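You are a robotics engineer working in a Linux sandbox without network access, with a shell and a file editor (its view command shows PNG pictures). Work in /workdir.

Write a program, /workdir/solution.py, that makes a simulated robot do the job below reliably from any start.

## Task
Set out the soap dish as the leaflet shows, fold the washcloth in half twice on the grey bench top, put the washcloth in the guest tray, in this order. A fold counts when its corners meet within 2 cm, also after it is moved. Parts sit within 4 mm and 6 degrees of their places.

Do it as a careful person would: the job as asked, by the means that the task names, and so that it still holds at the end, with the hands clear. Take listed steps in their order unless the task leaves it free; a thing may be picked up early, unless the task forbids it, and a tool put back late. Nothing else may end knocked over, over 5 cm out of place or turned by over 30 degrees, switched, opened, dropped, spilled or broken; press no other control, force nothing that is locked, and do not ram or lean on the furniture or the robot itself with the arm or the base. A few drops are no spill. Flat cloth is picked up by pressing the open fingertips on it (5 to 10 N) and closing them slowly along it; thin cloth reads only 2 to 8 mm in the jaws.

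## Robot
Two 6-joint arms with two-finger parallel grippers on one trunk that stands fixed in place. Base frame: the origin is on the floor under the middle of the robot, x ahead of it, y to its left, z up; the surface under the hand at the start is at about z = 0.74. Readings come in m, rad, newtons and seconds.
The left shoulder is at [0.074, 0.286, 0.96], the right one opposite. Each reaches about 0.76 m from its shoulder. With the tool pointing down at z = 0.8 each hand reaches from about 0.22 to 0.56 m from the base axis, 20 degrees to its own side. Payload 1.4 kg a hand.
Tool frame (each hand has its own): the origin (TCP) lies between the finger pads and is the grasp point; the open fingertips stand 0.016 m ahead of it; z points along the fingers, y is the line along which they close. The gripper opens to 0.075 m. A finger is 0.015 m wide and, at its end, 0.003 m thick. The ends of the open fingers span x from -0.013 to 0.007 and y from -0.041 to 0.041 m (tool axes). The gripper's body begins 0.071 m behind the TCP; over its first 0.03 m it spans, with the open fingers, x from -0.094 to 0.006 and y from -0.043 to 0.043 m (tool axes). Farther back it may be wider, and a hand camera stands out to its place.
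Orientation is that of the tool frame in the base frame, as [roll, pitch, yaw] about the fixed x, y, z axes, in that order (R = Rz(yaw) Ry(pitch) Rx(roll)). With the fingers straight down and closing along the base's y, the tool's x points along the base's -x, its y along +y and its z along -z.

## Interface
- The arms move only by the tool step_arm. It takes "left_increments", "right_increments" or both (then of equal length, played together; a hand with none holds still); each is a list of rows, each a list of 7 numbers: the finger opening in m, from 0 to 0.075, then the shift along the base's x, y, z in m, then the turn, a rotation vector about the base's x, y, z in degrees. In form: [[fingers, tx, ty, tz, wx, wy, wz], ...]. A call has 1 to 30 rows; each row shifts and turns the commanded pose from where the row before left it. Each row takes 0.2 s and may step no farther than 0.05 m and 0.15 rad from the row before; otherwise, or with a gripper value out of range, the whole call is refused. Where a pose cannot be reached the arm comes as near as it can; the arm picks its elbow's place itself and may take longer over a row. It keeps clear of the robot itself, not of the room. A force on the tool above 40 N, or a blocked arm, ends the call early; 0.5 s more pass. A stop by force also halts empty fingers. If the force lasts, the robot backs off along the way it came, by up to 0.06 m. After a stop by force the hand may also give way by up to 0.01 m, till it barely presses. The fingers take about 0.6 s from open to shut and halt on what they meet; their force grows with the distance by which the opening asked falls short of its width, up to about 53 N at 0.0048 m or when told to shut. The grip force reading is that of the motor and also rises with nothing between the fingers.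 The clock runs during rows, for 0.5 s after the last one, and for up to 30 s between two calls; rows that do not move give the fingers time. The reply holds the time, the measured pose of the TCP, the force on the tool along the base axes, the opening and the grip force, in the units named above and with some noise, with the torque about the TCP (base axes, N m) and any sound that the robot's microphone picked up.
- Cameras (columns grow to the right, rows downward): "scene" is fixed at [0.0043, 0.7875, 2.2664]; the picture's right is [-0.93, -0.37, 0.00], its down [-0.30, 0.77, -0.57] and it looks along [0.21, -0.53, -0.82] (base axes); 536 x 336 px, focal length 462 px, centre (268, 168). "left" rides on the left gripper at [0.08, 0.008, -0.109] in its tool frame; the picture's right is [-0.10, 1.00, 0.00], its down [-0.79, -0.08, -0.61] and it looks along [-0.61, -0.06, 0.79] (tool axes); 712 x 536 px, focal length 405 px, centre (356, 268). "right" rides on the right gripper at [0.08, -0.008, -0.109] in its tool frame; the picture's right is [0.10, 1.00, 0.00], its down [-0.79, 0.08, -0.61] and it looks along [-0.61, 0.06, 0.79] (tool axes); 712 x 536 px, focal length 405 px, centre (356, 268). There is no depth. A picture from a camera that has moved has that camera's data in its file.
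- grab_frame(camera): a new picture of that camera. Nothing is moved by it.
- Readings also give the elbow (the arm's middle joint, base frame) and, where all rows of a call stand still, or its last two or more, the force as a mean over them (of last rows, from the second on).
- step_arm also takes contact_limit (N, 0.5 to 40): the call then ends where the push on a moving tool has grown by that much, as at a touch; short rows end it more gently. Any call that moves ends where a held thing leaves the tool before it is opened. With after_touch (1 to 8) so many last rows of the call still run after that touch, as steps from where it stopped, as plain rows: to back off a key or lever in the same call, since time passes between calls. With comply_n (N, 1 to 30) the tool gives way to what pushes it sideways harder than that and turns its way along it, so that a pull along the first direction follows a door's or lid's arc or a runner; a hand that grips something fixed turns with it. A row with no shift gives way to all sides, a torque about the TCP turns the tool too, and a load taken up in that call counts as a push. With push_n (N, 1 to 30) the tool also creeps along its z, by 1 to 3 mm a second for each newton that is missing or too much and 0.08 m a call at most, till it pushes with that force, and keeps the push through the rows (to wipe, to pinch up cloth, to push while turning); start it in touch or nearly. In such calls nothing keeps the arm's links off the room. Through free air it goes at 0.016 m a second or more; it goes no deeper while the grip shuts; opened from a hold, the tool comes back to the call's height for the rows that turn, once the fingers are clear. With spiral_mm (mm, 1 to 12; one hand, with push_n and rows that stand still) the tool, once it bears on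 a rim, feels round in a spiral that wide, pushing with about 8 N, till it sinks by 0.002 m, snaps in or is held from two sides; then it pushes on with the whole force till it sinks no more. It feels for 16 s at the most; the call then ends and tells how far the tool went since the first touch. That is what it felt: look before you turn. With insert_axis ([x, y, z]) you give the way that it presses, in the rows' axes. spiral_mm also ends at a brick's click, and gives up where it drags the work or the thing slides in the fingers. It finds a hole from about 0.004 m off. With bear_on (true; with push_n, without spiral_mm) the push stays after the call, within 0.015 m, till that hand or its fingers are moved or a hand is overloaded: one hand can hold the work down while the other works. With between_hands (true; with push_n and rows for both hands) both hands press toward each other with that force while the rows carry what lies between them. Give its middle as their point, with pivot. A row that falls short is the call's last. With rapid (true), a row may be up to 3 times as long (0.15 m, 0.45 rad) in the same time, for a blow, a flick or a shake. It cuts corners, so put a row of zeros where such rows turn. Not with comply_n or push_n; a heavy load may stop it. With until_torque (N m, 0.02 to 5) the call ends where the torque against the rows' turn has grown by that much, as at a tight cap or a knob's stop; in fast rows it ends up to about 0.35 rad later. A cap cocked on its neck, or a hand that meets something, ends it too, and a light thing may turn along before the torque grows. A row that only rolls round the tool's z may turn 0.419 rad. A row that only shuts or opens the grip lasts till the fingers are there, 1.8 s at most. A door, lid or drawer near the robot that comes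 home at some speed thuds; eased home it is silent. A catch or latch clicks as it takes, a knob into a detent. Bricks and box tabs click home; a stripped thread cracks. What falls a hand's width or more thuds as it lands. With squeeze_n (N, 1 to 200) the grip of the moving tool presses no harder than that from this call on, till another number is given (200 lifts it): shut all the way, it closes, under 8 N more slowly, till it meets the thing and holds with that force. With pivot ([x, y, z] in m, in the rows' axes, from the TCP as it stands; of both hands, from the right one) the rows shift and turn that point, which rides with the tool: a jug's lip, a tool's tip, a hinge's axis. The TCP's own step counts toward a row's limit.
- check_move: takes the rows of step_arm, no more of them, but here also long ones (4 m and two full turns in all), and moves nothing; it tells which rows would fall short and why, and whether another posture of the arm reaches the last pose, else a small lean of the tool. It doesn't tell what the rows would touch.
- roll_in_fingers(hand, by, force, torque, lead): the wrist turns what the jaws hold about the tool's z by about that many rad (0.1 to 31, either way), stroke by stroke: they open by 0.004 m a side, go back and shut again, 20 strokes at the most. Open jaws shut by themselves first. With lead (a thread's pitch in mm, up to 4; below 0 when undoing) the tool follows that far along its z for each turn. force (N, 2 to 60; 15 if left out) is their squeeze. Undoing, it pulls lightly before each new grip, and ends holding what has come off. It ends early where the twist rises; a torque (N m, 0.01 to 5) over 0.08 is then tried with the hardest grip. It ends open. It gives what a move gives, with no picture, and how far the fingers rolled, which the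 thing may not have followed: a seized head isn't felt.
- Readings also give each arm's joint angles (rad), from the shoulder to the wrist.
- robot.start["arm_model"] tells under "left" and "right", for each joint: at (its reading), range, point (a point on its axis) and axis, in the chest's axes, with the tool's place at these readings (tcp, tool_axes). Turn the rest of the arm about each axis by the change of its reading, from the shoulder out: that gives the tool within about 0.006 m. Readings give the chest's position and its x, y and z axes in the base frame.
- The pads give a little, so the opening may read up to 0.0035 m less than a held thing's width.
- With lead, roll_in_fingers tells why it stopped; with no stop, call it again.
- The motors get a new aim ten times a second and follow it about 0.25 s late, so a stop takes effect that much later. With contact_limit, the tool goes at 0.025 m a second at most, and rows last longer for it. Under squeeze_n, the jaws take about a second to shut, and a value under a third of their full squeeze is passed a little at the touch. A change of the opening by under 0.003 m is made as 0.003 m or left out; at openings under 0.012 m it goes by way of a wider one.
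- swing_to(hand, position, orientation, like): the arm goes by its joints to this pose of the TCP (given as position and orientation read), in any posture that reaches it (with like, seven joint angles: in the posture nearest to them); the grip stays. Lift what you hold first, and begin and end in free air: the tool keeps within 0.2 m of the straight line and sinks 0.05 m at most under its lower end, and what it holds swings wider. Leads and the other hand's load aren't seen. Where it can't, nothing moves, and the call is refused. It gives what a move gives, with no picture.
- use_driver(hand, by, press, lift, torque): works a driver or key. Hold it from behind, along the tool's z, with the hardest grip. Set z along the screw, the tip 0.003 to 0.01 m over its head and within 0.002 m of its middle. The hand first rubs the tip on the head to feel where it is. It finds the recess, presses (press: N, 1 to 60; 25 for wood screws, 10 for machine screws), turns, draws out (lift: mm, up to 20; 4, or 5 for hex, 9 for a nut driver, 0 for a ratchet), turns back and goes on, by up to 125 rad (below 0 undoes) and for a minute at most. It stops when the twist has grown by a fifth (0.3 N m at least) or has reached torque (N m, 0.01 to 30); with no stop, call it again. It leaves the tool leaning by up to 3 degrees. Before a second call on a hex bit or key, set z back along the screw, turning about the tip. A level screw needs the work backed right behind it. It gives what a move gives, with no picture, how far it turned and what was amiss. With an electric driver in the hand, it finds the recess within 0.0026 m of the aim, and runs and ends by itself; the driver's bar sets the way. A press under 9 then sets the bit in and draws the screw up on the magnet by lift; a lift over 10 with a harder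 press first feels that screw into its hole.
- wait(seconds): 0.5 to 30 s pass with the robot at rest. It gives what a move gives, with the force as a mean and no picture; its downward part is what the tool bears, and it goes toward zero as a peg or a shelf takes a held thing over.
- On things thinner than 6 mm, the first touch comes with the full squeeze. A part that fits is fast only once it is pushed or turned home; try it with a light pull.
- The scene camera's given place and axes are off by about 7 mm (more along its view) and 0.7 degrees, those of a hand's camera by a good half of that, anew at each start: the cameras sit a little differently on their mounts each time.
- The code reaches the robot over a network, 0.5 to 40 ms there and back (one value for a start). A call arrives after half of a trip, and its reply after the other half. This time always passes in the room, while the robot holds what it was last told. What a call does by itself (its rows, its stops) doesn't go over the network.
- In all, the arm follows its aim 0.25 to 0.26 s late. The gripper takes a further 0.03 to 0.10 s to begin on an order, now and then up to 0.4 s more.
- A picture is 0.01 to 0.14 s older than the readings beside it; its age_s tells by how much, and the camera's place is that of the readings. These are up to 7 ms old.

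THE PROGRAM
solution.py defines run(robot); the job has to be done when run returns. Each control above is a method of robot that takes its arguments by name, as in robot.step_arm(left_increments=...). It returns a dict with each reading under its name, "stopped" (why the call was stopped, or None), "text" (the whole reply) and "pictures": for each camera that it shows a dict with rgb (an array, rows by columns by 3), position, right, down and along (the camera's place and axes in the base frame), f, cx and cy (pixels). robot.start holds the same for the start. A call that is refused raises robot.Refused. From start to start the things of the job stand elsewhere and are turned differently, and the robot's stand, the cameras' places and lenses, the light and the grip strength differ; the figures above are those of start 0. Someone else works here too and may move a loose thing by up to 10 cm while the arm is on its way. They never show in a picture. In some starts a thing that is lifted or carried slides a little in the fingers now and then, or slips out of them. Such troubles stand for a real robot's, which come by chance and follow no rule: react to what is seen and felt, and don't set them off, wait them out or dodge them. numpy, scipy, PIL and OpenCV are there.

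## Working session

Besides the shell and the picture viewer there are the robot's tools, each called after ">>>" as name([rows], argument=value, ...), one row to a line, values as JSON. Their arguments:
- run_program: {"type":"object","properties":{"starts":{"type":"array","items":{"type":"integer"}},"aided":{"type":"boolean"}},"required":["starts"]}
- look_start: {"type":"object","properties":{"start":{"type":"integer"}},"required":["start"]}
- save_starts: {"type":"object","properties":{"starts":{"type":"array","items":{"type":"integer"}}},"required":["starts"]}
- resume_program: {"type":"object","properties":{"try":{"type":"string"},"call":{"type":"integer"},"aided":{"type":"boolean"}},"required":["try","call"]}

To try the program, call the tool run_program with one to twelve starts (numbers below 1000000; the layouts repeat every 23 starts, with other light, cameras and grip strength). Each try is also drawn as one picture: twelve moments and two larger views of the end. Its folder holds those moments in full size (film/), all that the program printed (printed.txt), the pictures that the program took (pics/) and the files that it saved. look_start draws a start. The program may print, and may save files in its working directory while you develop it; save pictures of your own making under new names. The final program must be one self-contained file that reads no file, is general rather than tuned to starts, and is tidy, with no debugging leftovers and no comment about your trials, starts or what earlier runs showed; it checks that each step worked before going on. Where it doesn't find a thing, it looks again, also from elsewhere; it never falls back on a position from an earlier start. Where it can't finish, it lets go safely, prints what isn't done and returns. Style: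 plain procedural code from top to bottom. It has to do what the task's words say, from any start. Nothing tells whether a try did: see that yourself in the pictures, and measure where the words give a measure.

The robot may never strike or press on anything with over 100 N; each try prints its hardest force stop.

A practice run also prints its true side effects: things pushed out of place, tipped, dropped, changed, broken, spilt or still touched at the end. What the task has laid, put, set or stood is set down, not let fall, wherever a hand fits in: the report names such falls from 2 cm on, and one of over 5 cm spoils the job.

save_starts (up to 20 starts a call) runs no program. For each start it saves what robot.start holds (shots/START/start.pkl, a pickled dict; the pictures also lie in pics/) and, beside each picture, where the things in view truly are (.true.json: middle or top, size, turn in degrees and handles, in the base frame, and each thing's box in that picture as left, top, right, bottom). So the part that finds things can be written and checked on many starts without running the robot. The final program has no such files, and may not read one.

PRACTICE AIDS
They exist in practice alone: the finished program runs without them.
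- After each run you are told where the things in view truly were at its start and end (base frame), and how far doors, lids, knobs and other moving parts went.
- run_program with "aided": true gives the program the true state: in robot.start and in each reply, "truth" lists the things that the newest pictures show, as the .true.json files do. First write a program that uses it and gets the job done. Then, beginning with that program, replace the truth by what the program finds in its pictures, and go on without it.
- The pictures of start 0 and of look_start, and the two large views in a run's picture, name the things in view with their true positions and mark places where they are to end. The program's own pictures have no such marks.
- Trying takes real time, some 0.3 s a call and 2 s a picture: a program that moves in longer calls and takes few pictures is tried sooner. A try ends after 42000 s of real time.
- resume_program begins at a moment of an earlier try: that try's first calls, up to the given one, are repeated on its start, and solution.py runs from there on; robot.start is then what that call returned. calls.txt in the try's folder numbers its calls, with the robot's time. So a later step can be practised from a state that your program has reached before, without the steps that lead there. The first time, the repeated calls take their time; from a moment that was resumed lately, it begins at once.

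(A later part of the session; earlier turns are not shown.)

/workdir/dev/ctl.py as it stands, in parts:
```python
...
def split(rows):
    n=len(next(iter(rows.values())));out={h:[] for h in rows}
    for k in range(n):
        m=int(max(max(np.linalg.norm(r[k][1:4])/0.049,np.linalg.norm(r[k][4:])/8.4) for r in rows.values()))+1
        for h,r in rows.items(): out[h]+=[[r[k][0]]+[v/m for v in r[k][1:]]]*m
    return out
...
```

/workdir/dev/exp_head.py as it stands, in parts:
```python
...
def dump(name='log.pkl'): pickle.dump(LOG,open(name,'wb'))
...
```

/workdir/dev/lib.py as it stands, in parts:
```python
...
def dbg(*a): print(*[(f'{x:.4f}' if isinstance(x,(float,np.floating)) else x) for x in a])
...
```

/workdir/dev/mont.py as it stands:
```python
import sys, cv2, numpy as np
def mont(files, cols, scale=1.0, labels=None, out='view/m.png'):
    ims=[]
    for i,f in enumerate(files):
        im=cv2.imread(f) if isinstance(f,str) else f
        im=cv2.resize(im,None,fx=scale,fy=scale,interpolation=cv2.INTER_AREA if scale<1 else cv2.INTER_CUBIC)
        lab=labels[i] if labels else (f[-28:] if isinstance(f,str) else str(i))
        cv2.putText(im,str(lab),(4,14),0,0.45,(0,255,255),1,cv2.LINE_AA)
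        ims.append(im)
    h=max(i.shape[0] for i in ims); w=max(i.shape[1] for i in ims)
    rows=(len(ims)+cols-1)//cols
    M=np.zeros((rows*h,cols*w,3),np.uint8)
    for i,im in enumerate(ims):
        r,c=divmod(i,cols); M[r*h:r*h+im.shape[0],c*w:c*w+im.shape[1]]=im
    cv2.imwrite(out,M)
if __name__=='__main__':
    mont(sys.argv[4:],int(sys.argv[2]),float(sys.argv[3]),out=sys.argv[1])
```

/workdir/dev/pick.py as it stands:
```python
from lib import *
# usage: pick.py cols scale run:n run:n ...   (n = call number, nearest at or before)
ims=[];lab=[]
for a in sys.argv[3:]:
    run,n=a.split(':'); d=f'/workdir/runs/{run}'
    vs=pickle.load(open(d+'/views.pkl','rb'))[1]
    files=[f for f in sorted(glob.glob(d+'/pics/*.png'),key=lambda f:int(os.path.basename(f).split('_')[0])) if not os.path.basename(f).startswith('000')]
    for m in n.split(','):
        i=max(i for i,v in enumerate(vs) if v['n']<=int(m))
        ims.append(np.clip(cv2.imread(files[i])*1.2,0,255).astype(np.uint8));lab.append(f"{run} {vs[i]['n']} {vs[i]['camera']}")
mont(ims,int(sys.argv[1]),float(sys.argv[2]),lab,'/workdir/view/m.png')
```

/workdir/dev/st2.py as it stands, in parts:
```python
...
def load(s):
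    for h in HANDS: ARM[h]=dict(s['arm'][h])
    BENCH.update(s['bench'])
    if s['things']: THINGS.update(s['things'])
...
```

```bash
cd /workdir; awk -F'[][]' '$2>150 && $2<300' runs/045_start140/dbg.txt | cut -c1-200 | sed -E 's/ +/ /g' | grep -v "^\[[0-9]*\] edge" | head -70; cd dev; python3 pick.py 4 0.6 045_start140:156,164,185,189,195,199,231,235,285,294,302,305
```

```text
[153] fits dish right [(0.69, 95), (0.36, 97), (0.43, 97), (0.54, 107), (0.6, 95), (0.53, 108), (0.47, 97), (0.21, 77), (0.07, 83), (0.22, 76), (0.18, 67), (0.15, 72), (0.14, 102), (0.05, 95), (0.22, 
[153] found aslant dish (0.4422 -0.1008 0.7408 | 0.3) 0.5233
[153] plan dish [(4.6, 'right', -5, None), (9.7, 'left', 25, '(0.3600 -0.1000 0.7400 | 120.0)'), (7.7, 'right', 5, '(0.3600 -0.1200 0.7400 | 105.0)')]
[156] fits dish right [(0.73, 88), (0.66, 88)]
[156] take dish (0.4429 -0.1032 0.7387 | -0.6) hand (0.4425 -0.1009 0.7964 | -179.7)
[164] fits dish right [(0.74, 88), (0.81, 88)]
[164] take dish (0.4442 -0.1031 0.7401 | -0.4) hand (0.4423 -0.1038 0.7677 | 179.5)
[171] grip at [-2.4435 -1.1133 15.4849] 0.0157
[172] width 0.0000
[178] fits dish right [(0.68, 98), (0.49, 77), (0.42, 100), (0.55, 100), (0.57, 86), (0.31, 85), (0.26, 109), (0.24, 83), (0.37, 104), (0.19, 103), (0.23, 83), (0.28, 68), (0.2, 107), (0.17, 109), (0.
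[181] fits dish right [(0.54, 97), (0.52, 97), (0.38, 97), (0.44, 109), (0.46, 97), (0.3, 97), (0.43, 97), (0.08, 66), (0.04, 109), (0.08, 88), (0.15, 65), (0.18, 77), (0.13, 109), (0.11, 109), (0.28,
[181] found aslant dish (0.4384 -0.0537 0.7391 | -0.8) 2.7902
[181] plan dish [(4.6, 'right', -5, None), (8.4, 'left', 15, '(0.3600 -0.1000 0.7400 | 120.0)'), (7.7, 'right', 5, '(0.3600 -0.1200 0.7400 | 105.0)')]
[185] fits dish right [(0.56, 88), (0.51, 88)]
[185] take dish (0.4411 -0.0556 0.7397 | -0.7) hand (0.4331 -0.0559 0.7890 | 179.8)
[189] fits dish right [(0.58, 88), (0.53, 88)]
[189] take dish (0.4404 -0.0577 0.7393 | -0.9) hand (0.4410 -0.0551 0.7714 | 179.5)
[191] grip at [-1.1364 0.931 -0.0131] 0.0015
[192] width 0.0623
[195] fits dish right [(0.48, 75), (0.16, 77), (0.23, 77), (0.51, 72), (0.5, 88), (0.2, 71), (0.27, 79)]
[195] held dish [-0.6782 -2.2016 -0.4394] [-0.0113 -0.0008 0.0801]
[199] fits dish right [(0.54, 71), (0.19, 72), (0.24, 72), (0.43, 75), (0.46, 74), (0.3, 71), (0.23, 77)]
[199] held dish [-0.0998 -0.0463 0.9977] [-0.1479 -0.5008 -0.0126]
[199] fits tray right [(0.18, 73), (0.15, 74), (0.13, 91), (0.23, 84), (0.23, 82)]
[199] tray in view None
[199] lies dish [-1.392 -2.1209 48.6561] [ 5.8557 -1.024 0.6079] TRUE [-0.9 -3.3 45. ] yaw 0.0 tilt 6
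[204] fits tray left [(0.65, 440), (0.66, 440), (0.29, 515)]
[207] fits tray left [(0.61, 431), (0.61, 431), (0.3, 403)]
[211] fits dish right [(0.62, 72), (0.18, 77), (0.12, 72), (0.6, 73), (0.43, 76), (0.31, 72), (0.26, 73)]
[211] held dish [-0.0188 0.0658 -0.5733] [ 0.36 0.506 -0.0313]
[211] fits tray right [(0.13, 82), (0.1, 71), (0.03, 99), (0.09, 94), (0.12, 75)]
[211] tray in view None
[211] lies dish [ 2.5072 -0.5018 48.0056] [ 6.4999 -0.0938 -0.2379] TRUE [ 4. -2.1 45. ] yaw -1.0 tilt 6
[218] fits dish right [(0.61, 72)]
[218] held dish [ 0.0022 -0.002 0.0186] [ 0.035 -0.0477 -0.0324]
[218] fits tray right [(0.09, 95)]
[218] tray in view None
[218] lies dish [ 0.2315 -1.0479 29.0501] [ 9.33 -0.1582 -0.0132] TRUE [ 1.3 -3.4 24. ] yaw -1.0 tilt 9
[218] corner [ 1. -1. 0.] 0.1000 [-4.1433 3.9292 20.1573]
[223] fits dish right [(0.67, 72)]
[223] held dish [ 0.0475 -0.1466 -0.2559] [-0.3475 -0.1263 -0.0063]
[223] fits tray right [(0.03, 75)]
[223] tray in view None
[223] lies dish [-5.0074 4.9966 19.7496] [7.8209 4.8888 0.1194] TRUE [-6.2 0.8 12. ] yaw 0.0 tilt 9
[231] fits dish right [(0.64, 72)]
[231] held dish [ 0.0391 -0.0506 -0.107 ] [-0.2224 -0.0621 0.0659]
[231] fits tray right [(0.06, 63)]
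[231] tray in view None
[231] lies dish [-6.456 7.0571 11.8615] [7.7129 5.2264 0.2702] TRUE [-7.5 3.5 4. ] yaw 0.0 tilt 10
[231] low corner 3.6698 [6.456 7.0571]
[235] fits dish right [(0.67, 72), (0.19, 72), (0.21, 72), (0.65, 72), (0.42, 76), (0.28, 54), (0.31, 78)]
[235] held dish [-0.0032 -0.0364 0.0383] [-0.0604 0.0268 -0.074 ]
[235] fits tray right [(0.16, 70), (0.05, 86), (0.1, 98), (0.18, 71), (0.14, 85)]
[235] tray in view None
[235] lies dish [-2.2873 4.2697 13.2352] [7.1412 4.049 0.038 ] TRUE [-4.4 1.7 5. ] yaw 0.0 tilt 9
[241] fits tray right [(0.3, 235), (0.34, 251), (0.24, 255), (0.26, 250), (0.33, 239)]
[241] tray in view None
[244] fits tray right [(0.6, 385), (0.02, 473), (0.65, 368)]
[247] fits tray right [(0.41, 375), (0.02, 423), (0.4, 372)]
[251] fits tray right [(0.26, 216), (0.33, 206), (0.25, 224), (0.26, 222), (0.05, 249)]
[251] tray in view None
[254] fits tray right [(0.57, 386), (0.03, 477), (0.03, 498)]
[257] fits tray right [(0.42, 373), (0.02, 420), (0.35, 387)]
[261] fits tray right [(0.34, 203), (0.37, 207), (0.28, 218), (0.23, 267), (0.38, 207)]
[261] tray in view None
[265] fits tray right [(0.57, 385), (0.03, 477), (0.23, 500)]
[268] fits tray right [(0.43, 371), (0.01, 420), (0.43, 373)]
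[273] fits dish right [(0.36, 97), (0.34, 97), (0.09, 88)]
[276] fits dish right [(0.52, 81), (0.37, 97), (0.42, 73), (0.23, 92), (0.34, 93), (0.33, 97), (0.31, 45), (0.24, 79), (0.19, 97), (0.2, 76), (0.17, 80), (0.28, 69), (0.17, 87), (0.24, 49), (0.52, 97)
[279] fits dish right [(0.5, 109), (0.16, 96), (0.23, 94), (0.19, 89), (0.4, 81), (0.18, 102), (0.13, 103), (0.07, 88), (0.03, 86), (0.1, 79), (0.12, 73), (0.09, 76), (0.06, 68), (0.13, 63), (0.46, 10
```

View /workdir/view/m.png

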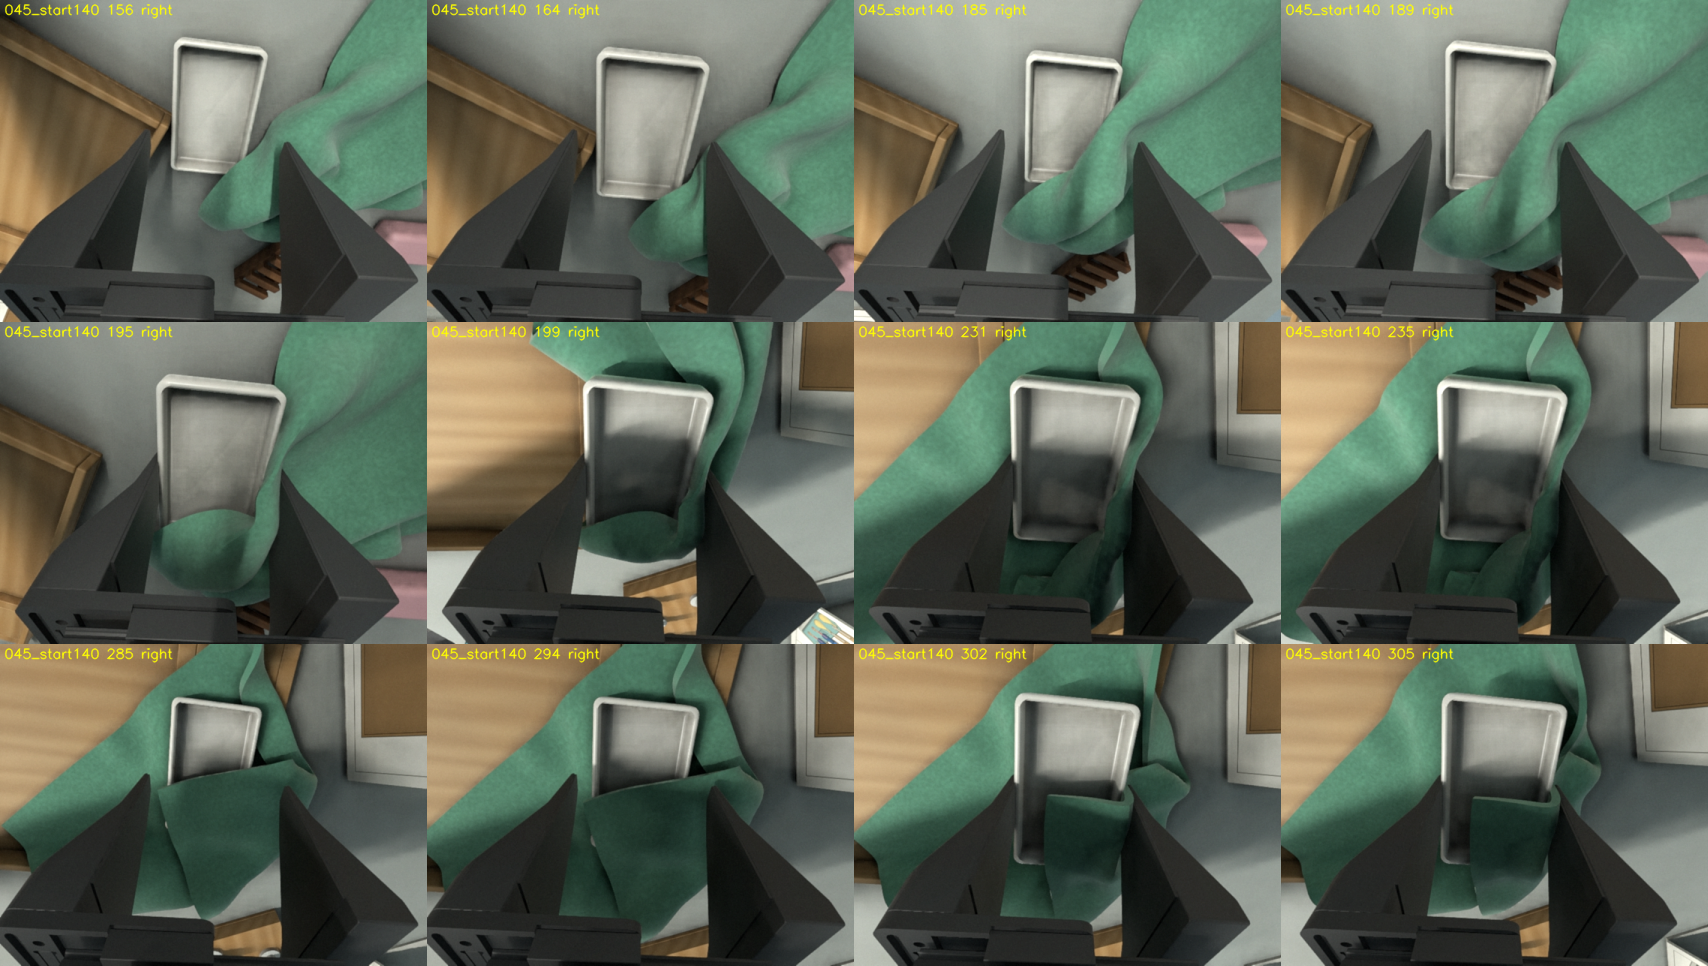

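```bash
cd /workdir; awk -F'[][]' '$2>150 && $2<500' runs/045_start143/dbg.txt | sed -E 's/ +/ /g' | grep -v -E "^\[[0-9]*\] (edge|fits|held)" | sed -E 's/(\.[0-9])[0-9]{2,3}( |\])/\1\2/g' | cut -c1-170 | head -120
```

```text
[152] take rest (0.6 0.1 0.7 | 135.8) hand (0.6 0.1 0.8 | 136.1)
[157] take rest (0.6 0.1 0.7 | 135.8) hand (0.6 0.1 0.7 | 135.7)
[160] grip at [ 0.1 0.4 -1.03 ] 0.0012
[161] width 0.0463
[162] STOP stopped in row 5 (left hand): the held thing left the tool; the commanded pose is now the measured one ["left joints allow a turn about the tool's z of: [1.396
[174] plan rest [(inf, 'right', -20, None), (6.8, 'left', 30, '(0.3 0.0 0.7 | 75.0)'), (inf, 'right', -20, '(0.3 -0.0 0.7 | 0.0)')]
[178] take rest (0.6 0.1 0.7 | 135.6) hand (0.6 0.1 0.8 | 135.8)
[182] take rest (0.6 0.1 0.7 | 135.8) hand (0.6 0.1 0.7 | 135.3)
[184] grip at [-0.2 -1.2 -0.4] 0.0013
[185] width 0.0466
[192] set on bench -0.0003
[194] plan rest [(0.2, 'right', 5, None)]
[199] take rest (0.2 0.0 0.7 | 75.7) hand (0.2 -0.0 0.7 | -105.3)
[207] take rest (0.2 0.0 0.7 | 75.6) hand (0.2 0.0 0.7 | -104.4)
[209] grip at [ 0.7 -0.7 -0.5] 0.0013
[210] width 0.0466
[216] tray in view (array([ 0.4366, -2.1984, -0.5]), array([-0.1287, 0.8001, -0.5]))
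[216] dish in view (array([-2.8356, -0.4965, 0.5]), array([-0.0033, -0.0 , 0.2]))
[216] lies rest [ 0.4 2.5 47.4] [ 0.1 -0.7 0.2] TRUE [ 1.3 2.3 48. ] yaw 0.0 tilt 0
[219] dish in view (array([-1.0627, 0.2175, -0.8]), array([-0.0137, -0.0 , -0.0]))
[219] lies rest [ 1.8 0.0 32.9 ] [-0.2 -1.5 -0.2] TRUE [ 2. -0.6 33. ] yaw -1.0 tilt 1
[223] dish in view None
[223] lies rest [ 1.0 -0.3 17.2 ] [-0.1 0.4 0.1] TRUE [-0.7 -2.3 16. ] yaw -1.0 tilt 2
[226] dish in view None
[226] lies rest [ 0.1 -0.5 16.8] [-0.3 1.7 -0.3] TRUE [-1.6 -2.5 16. ] yaw -1.0 tilt 2
[236] dish in view None
[236] lies rest [ 0.5 -1.9 10.4] [-1.5 0.5 -0.5] TRUE [-0.2 -4.2 12. ] yaw -1.0 tilt 3
[239] dish in view None
[239] lies rest [ 0.7 -1.4 10.5 ] [-2.0 0.4 -0.4] TRUE [-0.2 -4.2 12. ] yaw -1.0 tilt 3
[242] dish in view None
[242] lies rest [-0.2 -1.7 10.7] [-2.1 0.9 -0.2] TRUE [-0.2 -4.2 12. ] yaw -1.0 tilt 3
[245] dish in view None
[245] lies rest [-0.5 -1.6 10.9] [-1.9 1.0 0.0] TRUE [-0.2 -4.2 12. ] yaw 0.0 tilt 3
[248] dish in view None
[248] lies rest [-0.9 -1.4 11.0] [-1.9 0.9 -0.0] TRUE [-0.2 -4.2 12. ] yaw 0.0 tilt 3
[253] tray in view (array([-4.3935, -0.2935, -0.5]), array([ 0.2815, 0.2006, -0.2]))
[253] dish in view (array([ 0.6525, -0.8458, 1.1]), array([-0.1842, 0.2 , 0.0]))
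[256] tray in view (array([-2.8388, -2.8226, -0.9]), array([-0.0668, -0.3557, -0.1]))
[256] dish in view (array([0.9543, 0.3598, 0.5]), array([-0.22 , 0.1 , 0.0]))
[256] seated rest 2 [0.38 0.32 0.28 0.34 0.25 0.58] [-1.6 -4.4 6.6] [-18.0 0.7 -0.3] TRUE [-0.7 -2.3 0. ] yaw -1.0 tilt 18
[256] plan rest [(0.2, 'right', 5, None)]
[259] take rest (0.3 -0.1 0.7 | 74.7) hand (0.3 -0.1 0.8 | -103.9)
[263] take rest (0.3 -0.1 0.7 | 74.5) hand (0.3 -0.1 0.7 | -104.0)
[264] grip at [-0.0 0.7 -0.4] 0.0009
[265] width 0.0499
[271] tray in view (array([-1.7 , -3.9614, -2.1]), array([0.5102, 0.0474, 0.6]))
[271] dish in view None
[271] lies rest [ 3.5 5.3 50.2] [ 1.7 0.2 -0.3] TRUE [ 2.7 4.8 49. ] yaw 0.0 tilt 3
[276] dish in view None
[276] lies rest [-1.0 0.0 30.7 ] [ 1.1 -0.8 -0.4] TRUE [-1.4 0.7 28. ] yaw 0.0 tilt 1
[282] dish in view None
[282] lies rest [-0.6 -0.1 17.2] [-0.7 1.0 -0.0] TRUE [-3.1 -0.8 16. ] yaw 0.0 tilt 1
[289] dish in view (array([ 1.8 , -3.8549, 0.9]), array([0.0133, 0.0941, 0.0 ]))
[289] lies rest [-2.9 4.7 6.5] [-0.1 1.0 -0.1] TRUE [-3.3 0.2 8. ] yaw 0.0 tilt 0
[292] dish in view (array([-0.0732, -0.9414, 0.1]), array([-0.01 , -0.0036, 0.0]))
[292] lies rest [-3.1 4.7 6.6] [-0.5 1.27 -0.1] TRUE [-3.1 -0.8 8. ] yaw 0.0 tilt 0
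[295] dish in view (array([-0.1775, -0.3297, 0.0]), array([-0.0083, -0.0112, 0.0]))
[295] lies rest [-2.8 4.8 6.1] [-0.6 1.0 -0.2 ] TRUE [-3.1 -0.8 8. ] yaw 0.0 tilt 1
[298] dish in view (array([-0.1644, -0.9 , 0.1]), array([-0.0034, -0.0108, 0.0]))
[298] lies rest [-2.9 4.9 6.4] [-0.5 1.3 -0.0] TRUE [-3.1 -0.8 7. ] yaw 1.0 tilt 1
[301] dish in view None
[301] lies rest [-1.7 -0.6 6.6] [-1.9 1.8 0.1] TRUE [-1.6 -6.6 7. ] yaw 1.0 tilt 2
[306] tray in view (array([-4.5272, 6.2093, -0.5]), array([ 0.2284, 0.3021, -1.0 ]))
[306] dish in view None
[309] tray in view (array([ 1.5207, -2.2989, -0.9]), array([-0.0919, -0.2135, 0.1]))
[309] dish in view None
[309] seated rest 2 [0.18 0.31 0.19 0.2 0.19 0.24] [-3.3 -1.7 12.5] [0.6 1.1 0.6] TRUE [ -2.1 -12.9 8. ] yaw 3.0 tilt 0
[309] plan rest [(0.2, 'right', 5, None)]
[312] take rest (0.3 -0.1 0.7 | 77.7) hand (0.3 -0.1 0.8 | -103.8)
[315] take rest (0.3 -0.1 0.7 | 78.1) hand (0.3 -0.1 0.7 | -102.3)
[317] grip at [-1.2 0.1 -0.6] 0.0015
[318] width 0.0571
[323] tray in view (array([ 2.4 , 1.4407, -0.6]), array([0.2321, 0.2172, 0.3 ]))
[323] dish in view None
[326] tray in view (array([ 1.6 , -1.9908, -1.2]), array([ 0.0006, -0.2527, 0.2]))
[326] dish in view None
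[326] seated rest 2 [0.14 0.28 0.22 0.21 0.16 0.26] [-3.3 -1.1 12.1] [0.6 0.9 1.0] TRUE [ -2.4 -12. 8. ] yaw 3.0 tilt 0
[337] new mark rest 52.1 [ 0.3 -0.1 1.3] [ 0.3 -0.1 1.3]
[344] found aslant rest (0.3 -0.1 0.7 | 78.2) 2.9613
[344] plan rest [(0.2, 'right', 5, None)]
[347] take rest (0.3 -0.1 0.7 | 78.2) hand (0.3 -0.1 0.8 | -102.3)
[350] take rest (0.3 -0.1 0.7 | 78.1) hand (0.3 -0.1 0.7 | -102.0)
[352] grip at [ 0.2 -0.2 -0.1 ] 0.0004
[353] width 0.0571
[358] tray in view (array([ 2.7249, 1.7305, -1.0]), array([0.3428, 0.2138, 0.2]))
[358] dish in view None
[361] tray in view (array([ 2.6744, -2.0444, -1.5]), array([-0.0343, -0.2622, 0.2]))
[361] dish in view None
[361] seated rest 2 [0.11 0.3 0.19 0.18 0.22 0.29] [-3.2 -1.4 12.3] [0.3 0.8 0.6] TRUE [ -2.4 -12. 8. ] yaw 3.0 tilt 0
[365] new mark rest 48.4 [ 0.3 -0.1 1.3] [ 0.3 -0.1 1.3]
[377] found aslant rest (0.3 -0.1 0.7 | 78.9) 11.6367
[377] plan rest [(0.3, 'right', 5, None)]
[380] take rest (0.3 -0.1 0.7 | 78.2) hand (0.3 -0.1 0.8 | -102.1)
[385] take rest (0.3 -0.1 0.7 | 78.5) hand (0.3 -0.1 0.7 | -101.6)
[386] grip at [-0.4 -0.9 0.3] 0.0012
[387] width 0.0571
[393] tray in view (array([ 2.3167, 1.6016, -1.0]), array([0.3006, 0.1083, 0.3]))
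[393] dish in view None
[396] tray in view (array([ 2.4 , -2.1627, -1.2]), array([-0.0758, -0.3132, 0.2 ]))
[396] dish in view None
[396] seated rest 2 [0.2 0.17 0.18 0.26 0.2 0.37] [-2.2 -5.5 6.3] [-17.4 1.4 -0.0] TRUE [ -1.2 -12.7 1. ] yaw 0.0 tilt 11
[396] plan rest [(0.2, 'right', 5, None)]
[399] take rest (0.3 -0.1 0.7 | 74.7) hand (0.3 -0.1 0.8 | -103.5)
[402] take rest (0.3 -0.1 0.7 | 74.7) hand (0.3 -0.1 0.7 | -103.7)
[403] grip at [-1.0 -0.1 -0.2] 0.0013
[404] width 0.0506
[410] tray in view (array([ 3.9661, -0.5931, -2.3]), array([0.2523, 0.5112, 0.4]))
[410] dish in view None
[410] lies rest [-3.3 1.4 51.1] [ 0.1 -0.7 -0.0] TRUE [ 2.7 0.7 43. ] yaw 0.0 tilt 9
[413] dish in view None
[413] lies rest [ 1.1 0.1 29.6 ] [ 0.0 -0.2 0.0 ] TRUE [ 5.4 -1.8 22. ] yaw 0.0 tilt 9
[418] dish in view None
[418] lies rest [-0.5 -0.8 17.9] [-0.2 -0.1 -0.0] TRUE [ 4.4 -2. 9. ] yaw 0.0 tilt 8
[421] dish in view (array([ 0.0608, -4.5206, 0.3]), array([ 0.0239, -0.0018, 0.0 ]))
[421] lies rest [-0.1 5.2 17.3] [ 0.0 -0.1 -0.0] TRUE [ 3.2 -1.3 9. ] yaw 0.0 tilt 8
[424] dish in view (array([ 0.3771, -4.1698, 0.4]), array([ 0.0281, 0.0067, -0.0]))
[424] lies rest [-0.4 5.4 17.1 ] [-0.9 -0.1 0.07 ] TRUE [ 3.9 -4.2 10. ] yaw 0.0 tilt 8
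[427] dish in view None
[427] lies rest [-0.0 0.3 17.6 ] [-2.2 0.0 0.0] TRUE [ 4.2 -9.3 11. ] yaw 0.0 tilt 6
[435] dish in view None
```

```bash
cd /workdir; awk -F'[][]' '$2>212 && $2<300' runs/045_start143/dbg.txt | grep fits | cut -c1-150 | head -40; cat > /tmp/ov.py <<'E'
import sys; sys.path.insert(0,'/workdir/dev')
from lib import *
run=sys.argv[1]; ns=[int(x) for x in sys.argv[2].split(',')]
d=f'/workdir/runs/{run}'
arm,vs=pickle.load(open(d+'/views.pkl','rb'))
files=[f for f in sorted(glob.glob(d+'/pics/*.png'),key=lambda f:int(os.path.basename(f).split('_')[0])) if not os.path.basename(f).startswith('000')]
ims=[]
for n in ns:
    i=max(i for i,v in enumerate(vs) if v['n']<=n)
    ims.append(np.clip(cv2.imread(files[i])[0:400,130:600]*1.3,0,255).astype(np.uint8))
mont(ims,4,1.0,[str(n) for n in ns],'/workdir/view/m.png')
E
python3 /tmp/ov.py 045_start143 216,219,223,226,236,256,289,301; sed -n 1,483p src/20_see.py | grep -n "^def " 
```

```text
[213] fits rest right [(0.61, 105), (0.28, 88), (0.28, 93), (0.65, 105), (0.39, 112), (0.25, 117), (0.38, 73)]
[216] fits rest right [(0.64, 105), (0.16, 115), (0.13, 95), (0.69, 104), (0.6, 104), (0.32, 122), (0.35, 74)]
[216] fits tray right [(0.83, 100), (0.49, 104), (0.46, 130), (0.85, 87), (0.84, 100)]
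[216] fits dish right [(0.84, 25)]
[219] fits rest right [(0.45, 104)]
[219] fits rest right [(0.45, 104), (0.17, 121), (0.22, 95), (0.56, 104), (0.45, 106), (0.33, 123), (0.18, 76)]
[219] fits dish right [(0.68, 25)]
[223] fits rest right [(0.63, 104)]
[223] fits dish right [(0.44, 36)]
[226] fits rest right [(0.59, 104)]
[226] fits rest right [(0.59, 104), (0.22, 110), (0.18, 96), (0.65, 105), (0.57, 104), (0.27, 122), (0.32, 71)]
[226] fits dish right [(0.47, 36)]
[236] fits rest right [(0.48, 105)]
[236] fits rest right [(0.48, 105), (0.17, 117), (0.28, 97), (0.61, 106), (0.49, 105), (0.37, 123), (0.14, 63)]
[236] fits dish right [(0.47, 38)]
[239] fits rest right [(0.6, 107)]
[239] fits rest right [(0.6, 107), (0.21, 121), (0.12, 105), (0.63, 107), (0.15, 115), (0.36, 124), (0.33, 86)]
[239] fits dish right [(0.3, 40)]
[242] fits rest right [(0.61, 106)]
[242] fits dish right [(0.23, 39)]
[245] fits rest right [(0.59, 107)]
[245] fits rest right [(0.59, 107), (0.15, 119), (0.18, 98), (0.66, 106), (0.23, 129), (0.2, 119), (0.3, 74)]
[245] fits dish right [(0.24, 33)]
[248] fits rest right [(0.59, 106)]
[248] fits rest right [(0.59, 106), (0.25, 129), (0.19, 101), (0.58, 106), (0.13, 129), (0.17, 124), (0.35, 88)]
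[248] fits dish right [(0.38, 26)]
[253] fits tray right [(0.83, 252), (0.59, 253), (0.61, 254), (0.34, 257), (0.78, 251)]
[253] fits dish right [(0.88, 68)]
[256] fits tray right [(0.75, 328), (0.48, 351), (0.52, 337), (0.68, 307), (0.77, 328)]
[256] fits dish right [(0.75, 57)]
[259] fits rest right [(0.65, 161), (0.29, 156)]
[263] fits rest right [(0.56, 160), (0.22, 161)]
[268] fits rest right [(0.5, 113), (0.16, 133), (0.2, 97), (0.38, 112), (0.17, 122), (0.24, 130), (0.14, 64)]
[271] fits rest right [(0.42, 106), (0.16, 116), (0.12, 98), (0.54, 114), (0.43, 113), (0.22, 138), (0.28, 58)]
[271] fits tray right [(0.73, 109), (0.47, 112), (0.5, 124), (0.73, 111), (0.71, 110)]
[271] fits dish right [(0.32, 44)]
[276] fits rest right [(0.44, 111)]
[276] fits rest right [(0.44, 111), (0.19, 119), (0.22, 96), (0.52, 112), (0.23, 123), (0.26, 137), (0.23, 79)]
[276] fits dish right [(0.21, 24)]
[282] fits rest right [(0.59, 114)]
11:def project(view, points):
16:def on_plane(view, pixels, z):
21:def sample(image, pixels):
27:def gripper_mask(view, hand, width):
41:def make_view(picture, camera):
51:def refresh(view):
60:def look(camera):
64:def shade(view, weights):
68:def fingertip_pixel(view, guess):
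85:def calibrate_camera(hand, views):
117:def edge_points(a, b, faces, weights, radius=0.0, crease=False):
125:def ring_points(half, y, z, level, facing, weights, radius=0.0, trim=0.0, crease=False):
136:def block_points(size, weights, radius, corner):
146:def shape(size, boxes, points, tone, period):
152:def tray_shape(w=0.103, n=0.142, h=0.026, wall=0.006, pocket=(0.0485, 0.030)):
169:def dish_shape(n=0.0475, w=0.029, h=0.0185, wall=0.0028, radius=0.001, corner=0.004):
177:def rest_shape(n=0.042, w=0.0235, h=0.022, runner=0.0078, step=0.014, slat=0.0092, pitch=0.01875, radius=0.0008):
189:def soap_shape(n=0.0372, w=0.0218, h=0.026, radius=0.0065):
203:def rays_hit(boxes, eye, points, near, far):
211:def on_wood(point):
217:def visible_edges(view, name, pose, others):
247:def edge_profiles(view, name, pose, others, reach):
268:def edge_offsets(steps, fall, bloom, reach):
277:def best_shift(view, name, pose, spread, search, others):
294:def fit(view, name, pose, spread, search=0.006, others=None):
323:def least_share(name, place):
328:def best_fit(view, name, starts, spread, search, others, share, count):
341:def grid_over(low, high, cell=CELL):
348:def bench_margin(points):
353:def from_above(view, image, z, grid=GRID):
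364:def colourful(view):
371:def evidence(views, name, level, grid):
393:def template(name, yaw):
405:def candidates(views, name, count, middle=(0.47, -0.05), radius=0.5, level=BENCH_Z):
425:def is_calibrated(hand):
429:def note_sight(view, name, found):
443:def levelled(pose, z):
447:def calibrate():
```

View /workdir/view/m.png

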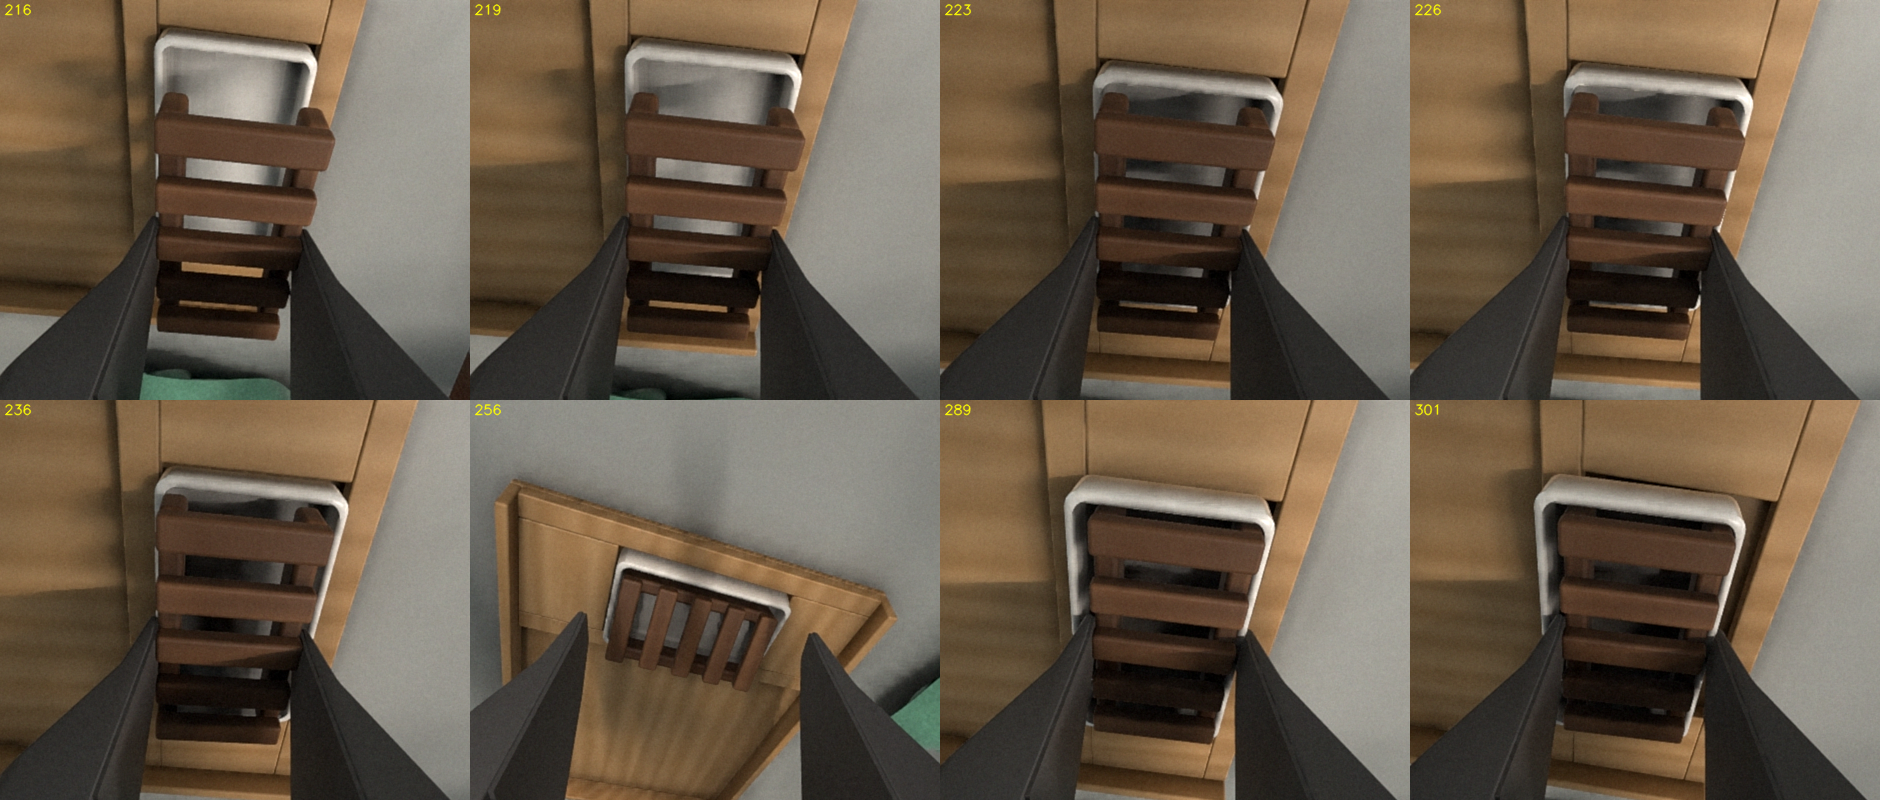

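```bash
cd /workdir; sed -n 1,66p src/20_see.py; sed -n 200,370p src/20_see.py
```

```text
# ------------------------------------------------------------------ pictures

# Convex pieces of the finger on the tool's +y side (y from its pad), in the tool frame.
FINGER_CUTS = [(0.016, 0.0065, -0.008, 0.003), (-0.013, 0.006, -0.029, 0.007),
               (-0.052, 0.006, -0.058, 0.024), (-0.071, 0.004, -0.060, 0.025)]
APEX = np.array([0.0062, 0.0388, 0.0150])   # the corner of an open fingertip that the camera sees on top


def project(view, points):
    local = (points - view["pose"][0]) @ view["pose"][1]
    return local[..., :2] / np.maximum(local[..., 2:], 1e-3) * view["f"] + view["centre"]


def on_plane(view, pixels, z):
    rays = np.c_[(pixels - view["centre"]) / view["f"], np.ones(len(pixels))] @ view["pose"][1].T
    return view["pose"][0] + rays * ((z - view["pose"][0][2]) / np.minimum(rays[:, 2:], -1e-3))


def sample(image, pixels):
    """Interpolated values of an image at pixels given as an array of rows by columns by 2."""
    pixels = pixels.astype(np.float32)
    return cv2.remap(image, pixels[..., 0], pixels[..., 1], cv2.INTER_LINEAR, borderMode=cv2.BORDER_REPLICATE)


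def gripper_mask(view, hand, width):
    """Where the hand's own gripper hides the view."""
    mask = np.zeros(view["rgb"].shape[:2], np.uint8)
    pieces = [[(x, y, z) for x in (0.004, -0.06) for y in (-0.062, 0.062) for z in (-0.062, -0.085)]]
    for side in (-1, 1):
        cuts = [[(x, side * (width / 2 + y), z) for x in (near, far) for y in (0, thick)]
                for z, near, far, thick in FINGER_CUTS]
        pieces += [a + b for a, b in zip(cuts, cuts[1:])]
    for piece in pieces:
        pixels = project(view | {"pose": ARM[hand]["camera"]}, np.array(piece) - TIP)
        cv2.fillConvexPoly(mask, cv2.convexHull(pixels.round().astype(np.int32)), 1)
    return cv2.dilate(mask, np.ones((9, 9), np.uint8)) > 0


def make_view(picture, camera):
    rgb = np.asarray(picture["rgb"])
    view = {"camera": camera, "rgb": rgb, "f": picture["f"], "centre": np.array([picture["cx"], picture["cy"]]) - 0.5,
            "log": np.log(cv2.GaussianBlur(rgb.astype(np.float32), (0, 0), 0.8) + 6)}
    if camera in HANDS:
        view.update(q=ARM[camera]["q"], width=ARM[camera]["width"])
        return refresh(view)
    return view | {"pose": camera_pose(picture), "blind": np.zeros(rgb.shape[:2], bool)}


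def refresh(view):
    """Works out a hand camera's place with the present calibration."""
    hand = view["camera"]
    view["hand"] = tip_pose(hand, view["q"])
    view["pose"] = compose(view["hand"], ARM[hand]["camera"])
    view["blind"] = gripper_mask(view, hand, view["width"])
    return view


def look(camera):
    return make_view(ROBOT["link"].grab_frame(camera=camera)["pictures"][camera], camera)


def shade(view, weights):
    return view["log"] @ np.array(weights, np.float32)

BLOOM = 0.4   # pixels by which blur moves an edge to its dark side, for each unit of its steepness


def rays_hit(boxes, eye, points, near, far):
    """Whether the lines of sight through the points meet a box between two multiples of their length."""
    rays = points - eye + 1e-9
    a, b = (boxes[:, None, 0] - eye) / rays, (boxes[:, None, 1] - eye) / rays
    enter, leave = np.minimum(a, b).max(2), np.maximum(a, b).min(2)
    return ((enter < leave) & (leave > near) & (enter < far)).any(0)


def on_wood(point):
    """Whether a part at this point has the tray's wood around it, and not the bench top or the dish."""
    local = ((point - THINGS["tray"][0]) @ THINGS["tray"][1])[:2]
    return (abs(local) < SHAPES["tray"]["size"][:2] / 2).all() and np.linalg.norm(local - [0, POCKET_Y]) > 0.035


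def visible_edges(view, name, pose, others):
    """The points of a thing's edges that this view shows, with their outward normals and colour weights."""
    form = SHAPES[name]
    eye = pose[1].T @ (view["pose"][0] - pose[0])
    sight = unit(form["point"] - eye)
    normal = unit(np.cross(form["along"], sight))
    outline = (sight * form["face"]).sum(1) * (sight * form["other face"]).sum(1) < 0
    outwards = np.where(form["crease"][:, None], form["other face"], form["face"] + form["other face"])
    normal *= np.sign((normal * outwards).sum(1))[:, None]
    points = form["point"] + normal * form["radius"][:, None]
    beside = points + normal * (0.0004 + 0.45 * form["radius"][:, None])
    if name == "dish":
        hidden = rays_hit(form["boxes"], eye, beside, 0, 1.02)
    else:
        hidden = rays_hit(form["boxes"], eye, beside + normal * 0.001, 0, 9) | rays_hit(form["boxes"], eye, beside, 0, 9)
    covered = rays_hit(form["boxes"], eye, points + 0.0004 * Z, 0, 0.995)
    shown = np.where(form["crease"], ~covered, outline & ~hidden)
    points, normal = pose[0] + points[shown] @ pose[1].T, normal[shown] @ pose[1].T
    pixels = project(view, points)
    height, width = view["blind"].shape
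    free = (pixels > 4).all(1) & (pixels < [width - 5, height - 5]).all(1)
    free &= (points - view["pose"][0]) @ view["pose"][1][:, 2] > 0.03
    free[free] &= ~view["blind"][pixels[free, 1].astype(int), pixels[free, 0].astype(int)]
    for other, (position, axes) in others.items():
        boxes = SHAPES[other]["boxes"] + np.array([[-1, -1, 0], [1, 1, 1]]) * (0.0 if other == "tray" else 0.0012)
        free &= ~rays_hit(boxes, axes.T @ (view["pose"][0] - position), (points - position) @ axes, 0, 1)
    weights = form["weights"][shown][free]
    return points[free], normal[free], 0 * weights + BROWN_ON_WOOD if name == "rest" and on_wood(pose[0]) else weights


def edge_profiles(view, name, pose, others, reach):
    """For each visible edge point: how sharply the thing's colour ends along its normal, in steps of half
    a pixel, how many pixels the point moves that way when the thing shifts or turns, and how far the
    brighter side seems to spill over the edge."""
    points, normals, weights = visible_edges(view, name, pose, others)
    if len(points) < 15:
        return None
    pixels = project(view, points)
    across = (project(view, points + 1e-4 * normals) - pixels) / 1e-4
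    levers, directions = (points - pose[0]) @ pose[1], normals @ pose[1]
    slopes = np.c_[directions, np.cross(levers, directions)] * np.linalg.norm(across, axis=1)[:, None]
    steps = np.arange(-reach - 1.5, reach + 1.6, 0.5)
    line = pixels[:, None] + unit(across)[:, None] * steps[:, None]
    along = unit(across)[:, None, ::-1] * [1, -1]
    colours = np.mean([sample(view["log"], line + along * shift) for shift in (-2.4, -1.2, 0, 1.2, 2.4)], axis=0)
    falls = np.pad(colours[:, :-4] - colours[:, 4:], ((0, 0), (2, 2), (0, 0)))
    fall = (falls * weights[:, None]).sum(2)
    fall[sample(view["blind"].astype(np.float32), line) > 0] = 0
    return steps, fall, slopes, BLOOM * (falls * abs(weights[:, None])).sum(2) / abs(weights).sum(1)[:, None]


def edge_offsets(steps, fall, bloom, reach):
    """How far from each point the picture's edge lies, in pixels; NaN where none shows."""
    best = np.clip((fall * np.exp(-0.5 * (steps / reach) ** 2)).argmax(1), 3, len(steps) - 4)
    before, peak, after = (fall[np.arange(len(best)), best + i] for i in (-1, 0, 1))
    offsets = steps[best] + 0.25 * np.clip((before - after) / np.minimum(before - 2 * peak + after, -1e-6), -1, 1)
    offsets -= bloom[np.arange(len(best)), best]
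    return np.where((peak > 0.06) & (before > 0) & (after > 0) & (peak >= np.maximum(before, after)), offsets, np.nan)


def best_shift(view, name, pose, spread, search, others):
    """Tries all small shifts and level turns of a thing, and gives the pose at which most edges meet."""
    sight = (pose[0] - view["pose"][0]) @ pose[1]
    edges = edge_profiles(view, name, pose, others, 1.5 * search * view["f"] / np.linalg.norm(sight) + 8)
    if not edges:
        return pose
    steps, fall, slopes, _ = edges
    shifts = np.linspace(-search, search, 17)
    x, y, depth, yaw = (a.ravel() for a in np.meshgrid(shifts, shifts, np.linspace(-2, 2, 5) * spread[2],
                                                       np.linspace(-5, 5, 9) * DEG))
    moves = np.c_[np.c_[x, y, 0 * x] + np.outer(depth, sight / max(abs(sight[2]), 0.6 * np.linalg.norm(sight))),
                  np.outer(yaw, Z)]
    index = np.clip(np.round((moves @ slopes.T - steps[0]) * 2).astype(int), 0, len(steps) - 1)
    best = moves[np.tanh(fall / 0.2)[np.arange(len(fall)), index].sum(1).argmax()]
    return compose(pose, (best[:3], turn(best[3:])))


def fit(view, name, pose, spread, search=0.006, others=None):
    """Lays a thing's edges on those of the picture, starting from a pose that is known to about spread
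    (shift and turn in its own axes). Gives the pose, the share of edge points that fit and their normal
    equations, or None if too little of it shows."""
    prior, others, reach = pose, others or {}, 3.5
    if name == "tray":
        reach = max(reach, search * view["f"] / np.linalg.norm(pose[0] - view["pose"][0]))
    else:
        pose = best_shift(view, name, pose, spread, search, others)
    for reach in [max(2.5, reach * 0.7 ** i) for i in range(3 + int(np.log(reach / 2.5) / 0.357))]:
        edges = edge_profiles(view, name, pose, others, reach)
        if not edges:
            return None
        offsets = edge_offsets(*edges[:2], edges[3], reach)
        found = ~np.isnan(offsets)
        offsets, slopes = offsets[found], edges[2][found]
        away = np.r_[pose[1].T @ (pose[0] - prior[0]), turn_of(prior[1].T @ pose[1])]
        step = np.zeros(6)
        for width in np.array([1.0, 0.5, 0.3, 0.25, 0.25]) * reach:
            weight = 1 / (1 + ((offsets - slopes @ step) / width) ** 2) ** 2 / max(1.0, reach / 4) ** 2
            normal = slopes.T @ (slopes * weight[:, None])
            step = np.linalg.solve(normal + np.diag(spread ** -2.0), slopes.T @ (weight * offsets) - away / spread ** 2)
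        pose = compose(pose, (step[:3], turn(step[3:])))
    rest = offsets - slopes @ step
    near = abs(rest) < np.maximum(1.0, 0.0005 * np.linalg.norm(slopes[:, :3], axis=1))
    return {"pose": pose, "share": near.sum() / len(found), "count": len(found),
            "normal": normal, "pull": slopes.T @ (weight * rest)}


def least_share(name, place):
    """The share of its edges that has to fit for a thing to count as seen."""
    return 0.5 if name != "rest" else 0.32 if on_wood(place) else 0.42


def best_fit(view, name, starts, spread, search, others, share, count):
    """The best of the fits from these starts, if it has at least this share of at least so many points."""
    fits = [fit(view, name, start, spread, search, others) for start in starts]
    dbg("fits", name, view["camera"], [f and (round(float(f["share"]), 2), f["count"]) for f in fits])
    return max((f for f in fits if f and f["share"] > share and f["count"] > count),
               key=lambda f: f["share"], default=None)


# ------------------------------------------------------------------ searching the bench

CELL = 0.002


def grid_over(low, high, cell=CELL):
    return np.stack(np.meshgrid(*(np.arange(a, b, cell) for a, b in zip(low, high)), indexing="ij"), -1)


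GRID = grid_over((0.12, -0.70), (0.86, 0.56))


def bench_margin(points):
    """How far these points lie inside the bench top's front and left edges."""
    return np.minimum(points[..., 0] - BENCH.get("front", 0.0), BENCH.get("left", 1.0) - points[..., 1])


def from_above(view, image, z, grid=GRID):
    """An image redrawn on a grid at the level z, and how well the view shows each cell."""
    points = np.dstack([grid, np.full(grid.shape[:2], z)])
    pixels = project(view, points)
    clear = np.pad(~view["blind"][2:-2, 2:-2], 2).astype(np.float32)
    rays = points - view["pose"][0]
    steep = -rays[..., 2] / np.linalg.norm(rays, axis=2)
    shown = (sample(clear, pixels) > 0.99) & (rays @ view["pose"][1][:, 2] > 0.03) & (steep > 0.3)
    return sample(image, pixels), (shown * steep ** 2).astype(np.float32)


def colourful(view):
    """How far each pixel's colour is from the bench top's grey."""
    tint = cv2.blur(view["log"] - view["log"].mean(2, keepdims=True), (3, 3))
    some = tint[::4, ::4][~view["blind"][::4, ::4]]
    return np.linalg.norm(tint - np.median(some[np.linalg.norm(some, axis=1) <= np.percentile(np.linalg.norm(some, axis=1), 40)], axis=0), axis=2)
```

```bash
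mkdir -p /tmp/rs; cd /workdir/dev; cat > t_seat_prep.py <<'E'
from lib import *
import re
# collects the close looks of the rest and the soap at the seat into small pickles
out=[]
for d in sorted(glob.glob('/workdir/runs/04[2-5]_start*')):
    L=open(d+'/dbg.txt').read().split('\n')
    anew={int(l[1:l.index(']')]) for l in L if ' tray in view' in l}
    rows=[(int(l[1:l.index(']')]),l) for l in L if re.match(r'\[\d+\] lies rest',l) and 'TRUE' in l]
    if not rows: continue
    arm,vs=pickle.load(open(d+'/views.pkl','rb'))
    files=[f for f in sorted(glob.glob(d+'/pics/*.png'),key=lambda f:int(os.path.basename(f).split('_')[0])) if not os.path.basename(f).startswith('000')]
    byn={v['n']:(v,f) for v,f in zip(vs,files)}
    seq=[]
    for n,l in rows:
        nums=[float(x) for x in re.findall(r'-?\d+\.?\d*(?:e-?\d+)?',l[l.index('rest'):])]
        v,f=byn[n]
        seq.append(dict(v,file=f,anew=n in anew,logged=nums))
    out.append((d.split('/')[-1],arm,seq))
pickle.dump(out,open('/tmp/rs/seq.pkl','wb')); print(len(out),sum(len(s[2]) for s in out))
e=[]
for name,arm,seq in out:
    for v in seq:
        g=v['logged']; e.append((g[0]-g[6],g[1]-g[7],g[2]-g[8],g[8]))
e=np.array(e); low=e[e[:,3]<22]
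print(len(low),np.median(low,0),np.percentile(abs(low),[50,80,95,99],axis=0))
E
python3 t_seat_prep.py
```

```text
44 402
300 [ 0.1935 -0.1993  0.9605 11.    ] [[ 1.2732  1.0411  1.1066 11.    ]
 [ 3.7678  2.6768  2.8484 16.    ]
 [11.0764  5.4158  9.0199 19.    ]
 [18.4739  9.5919 13.2431 20.    ]]
```

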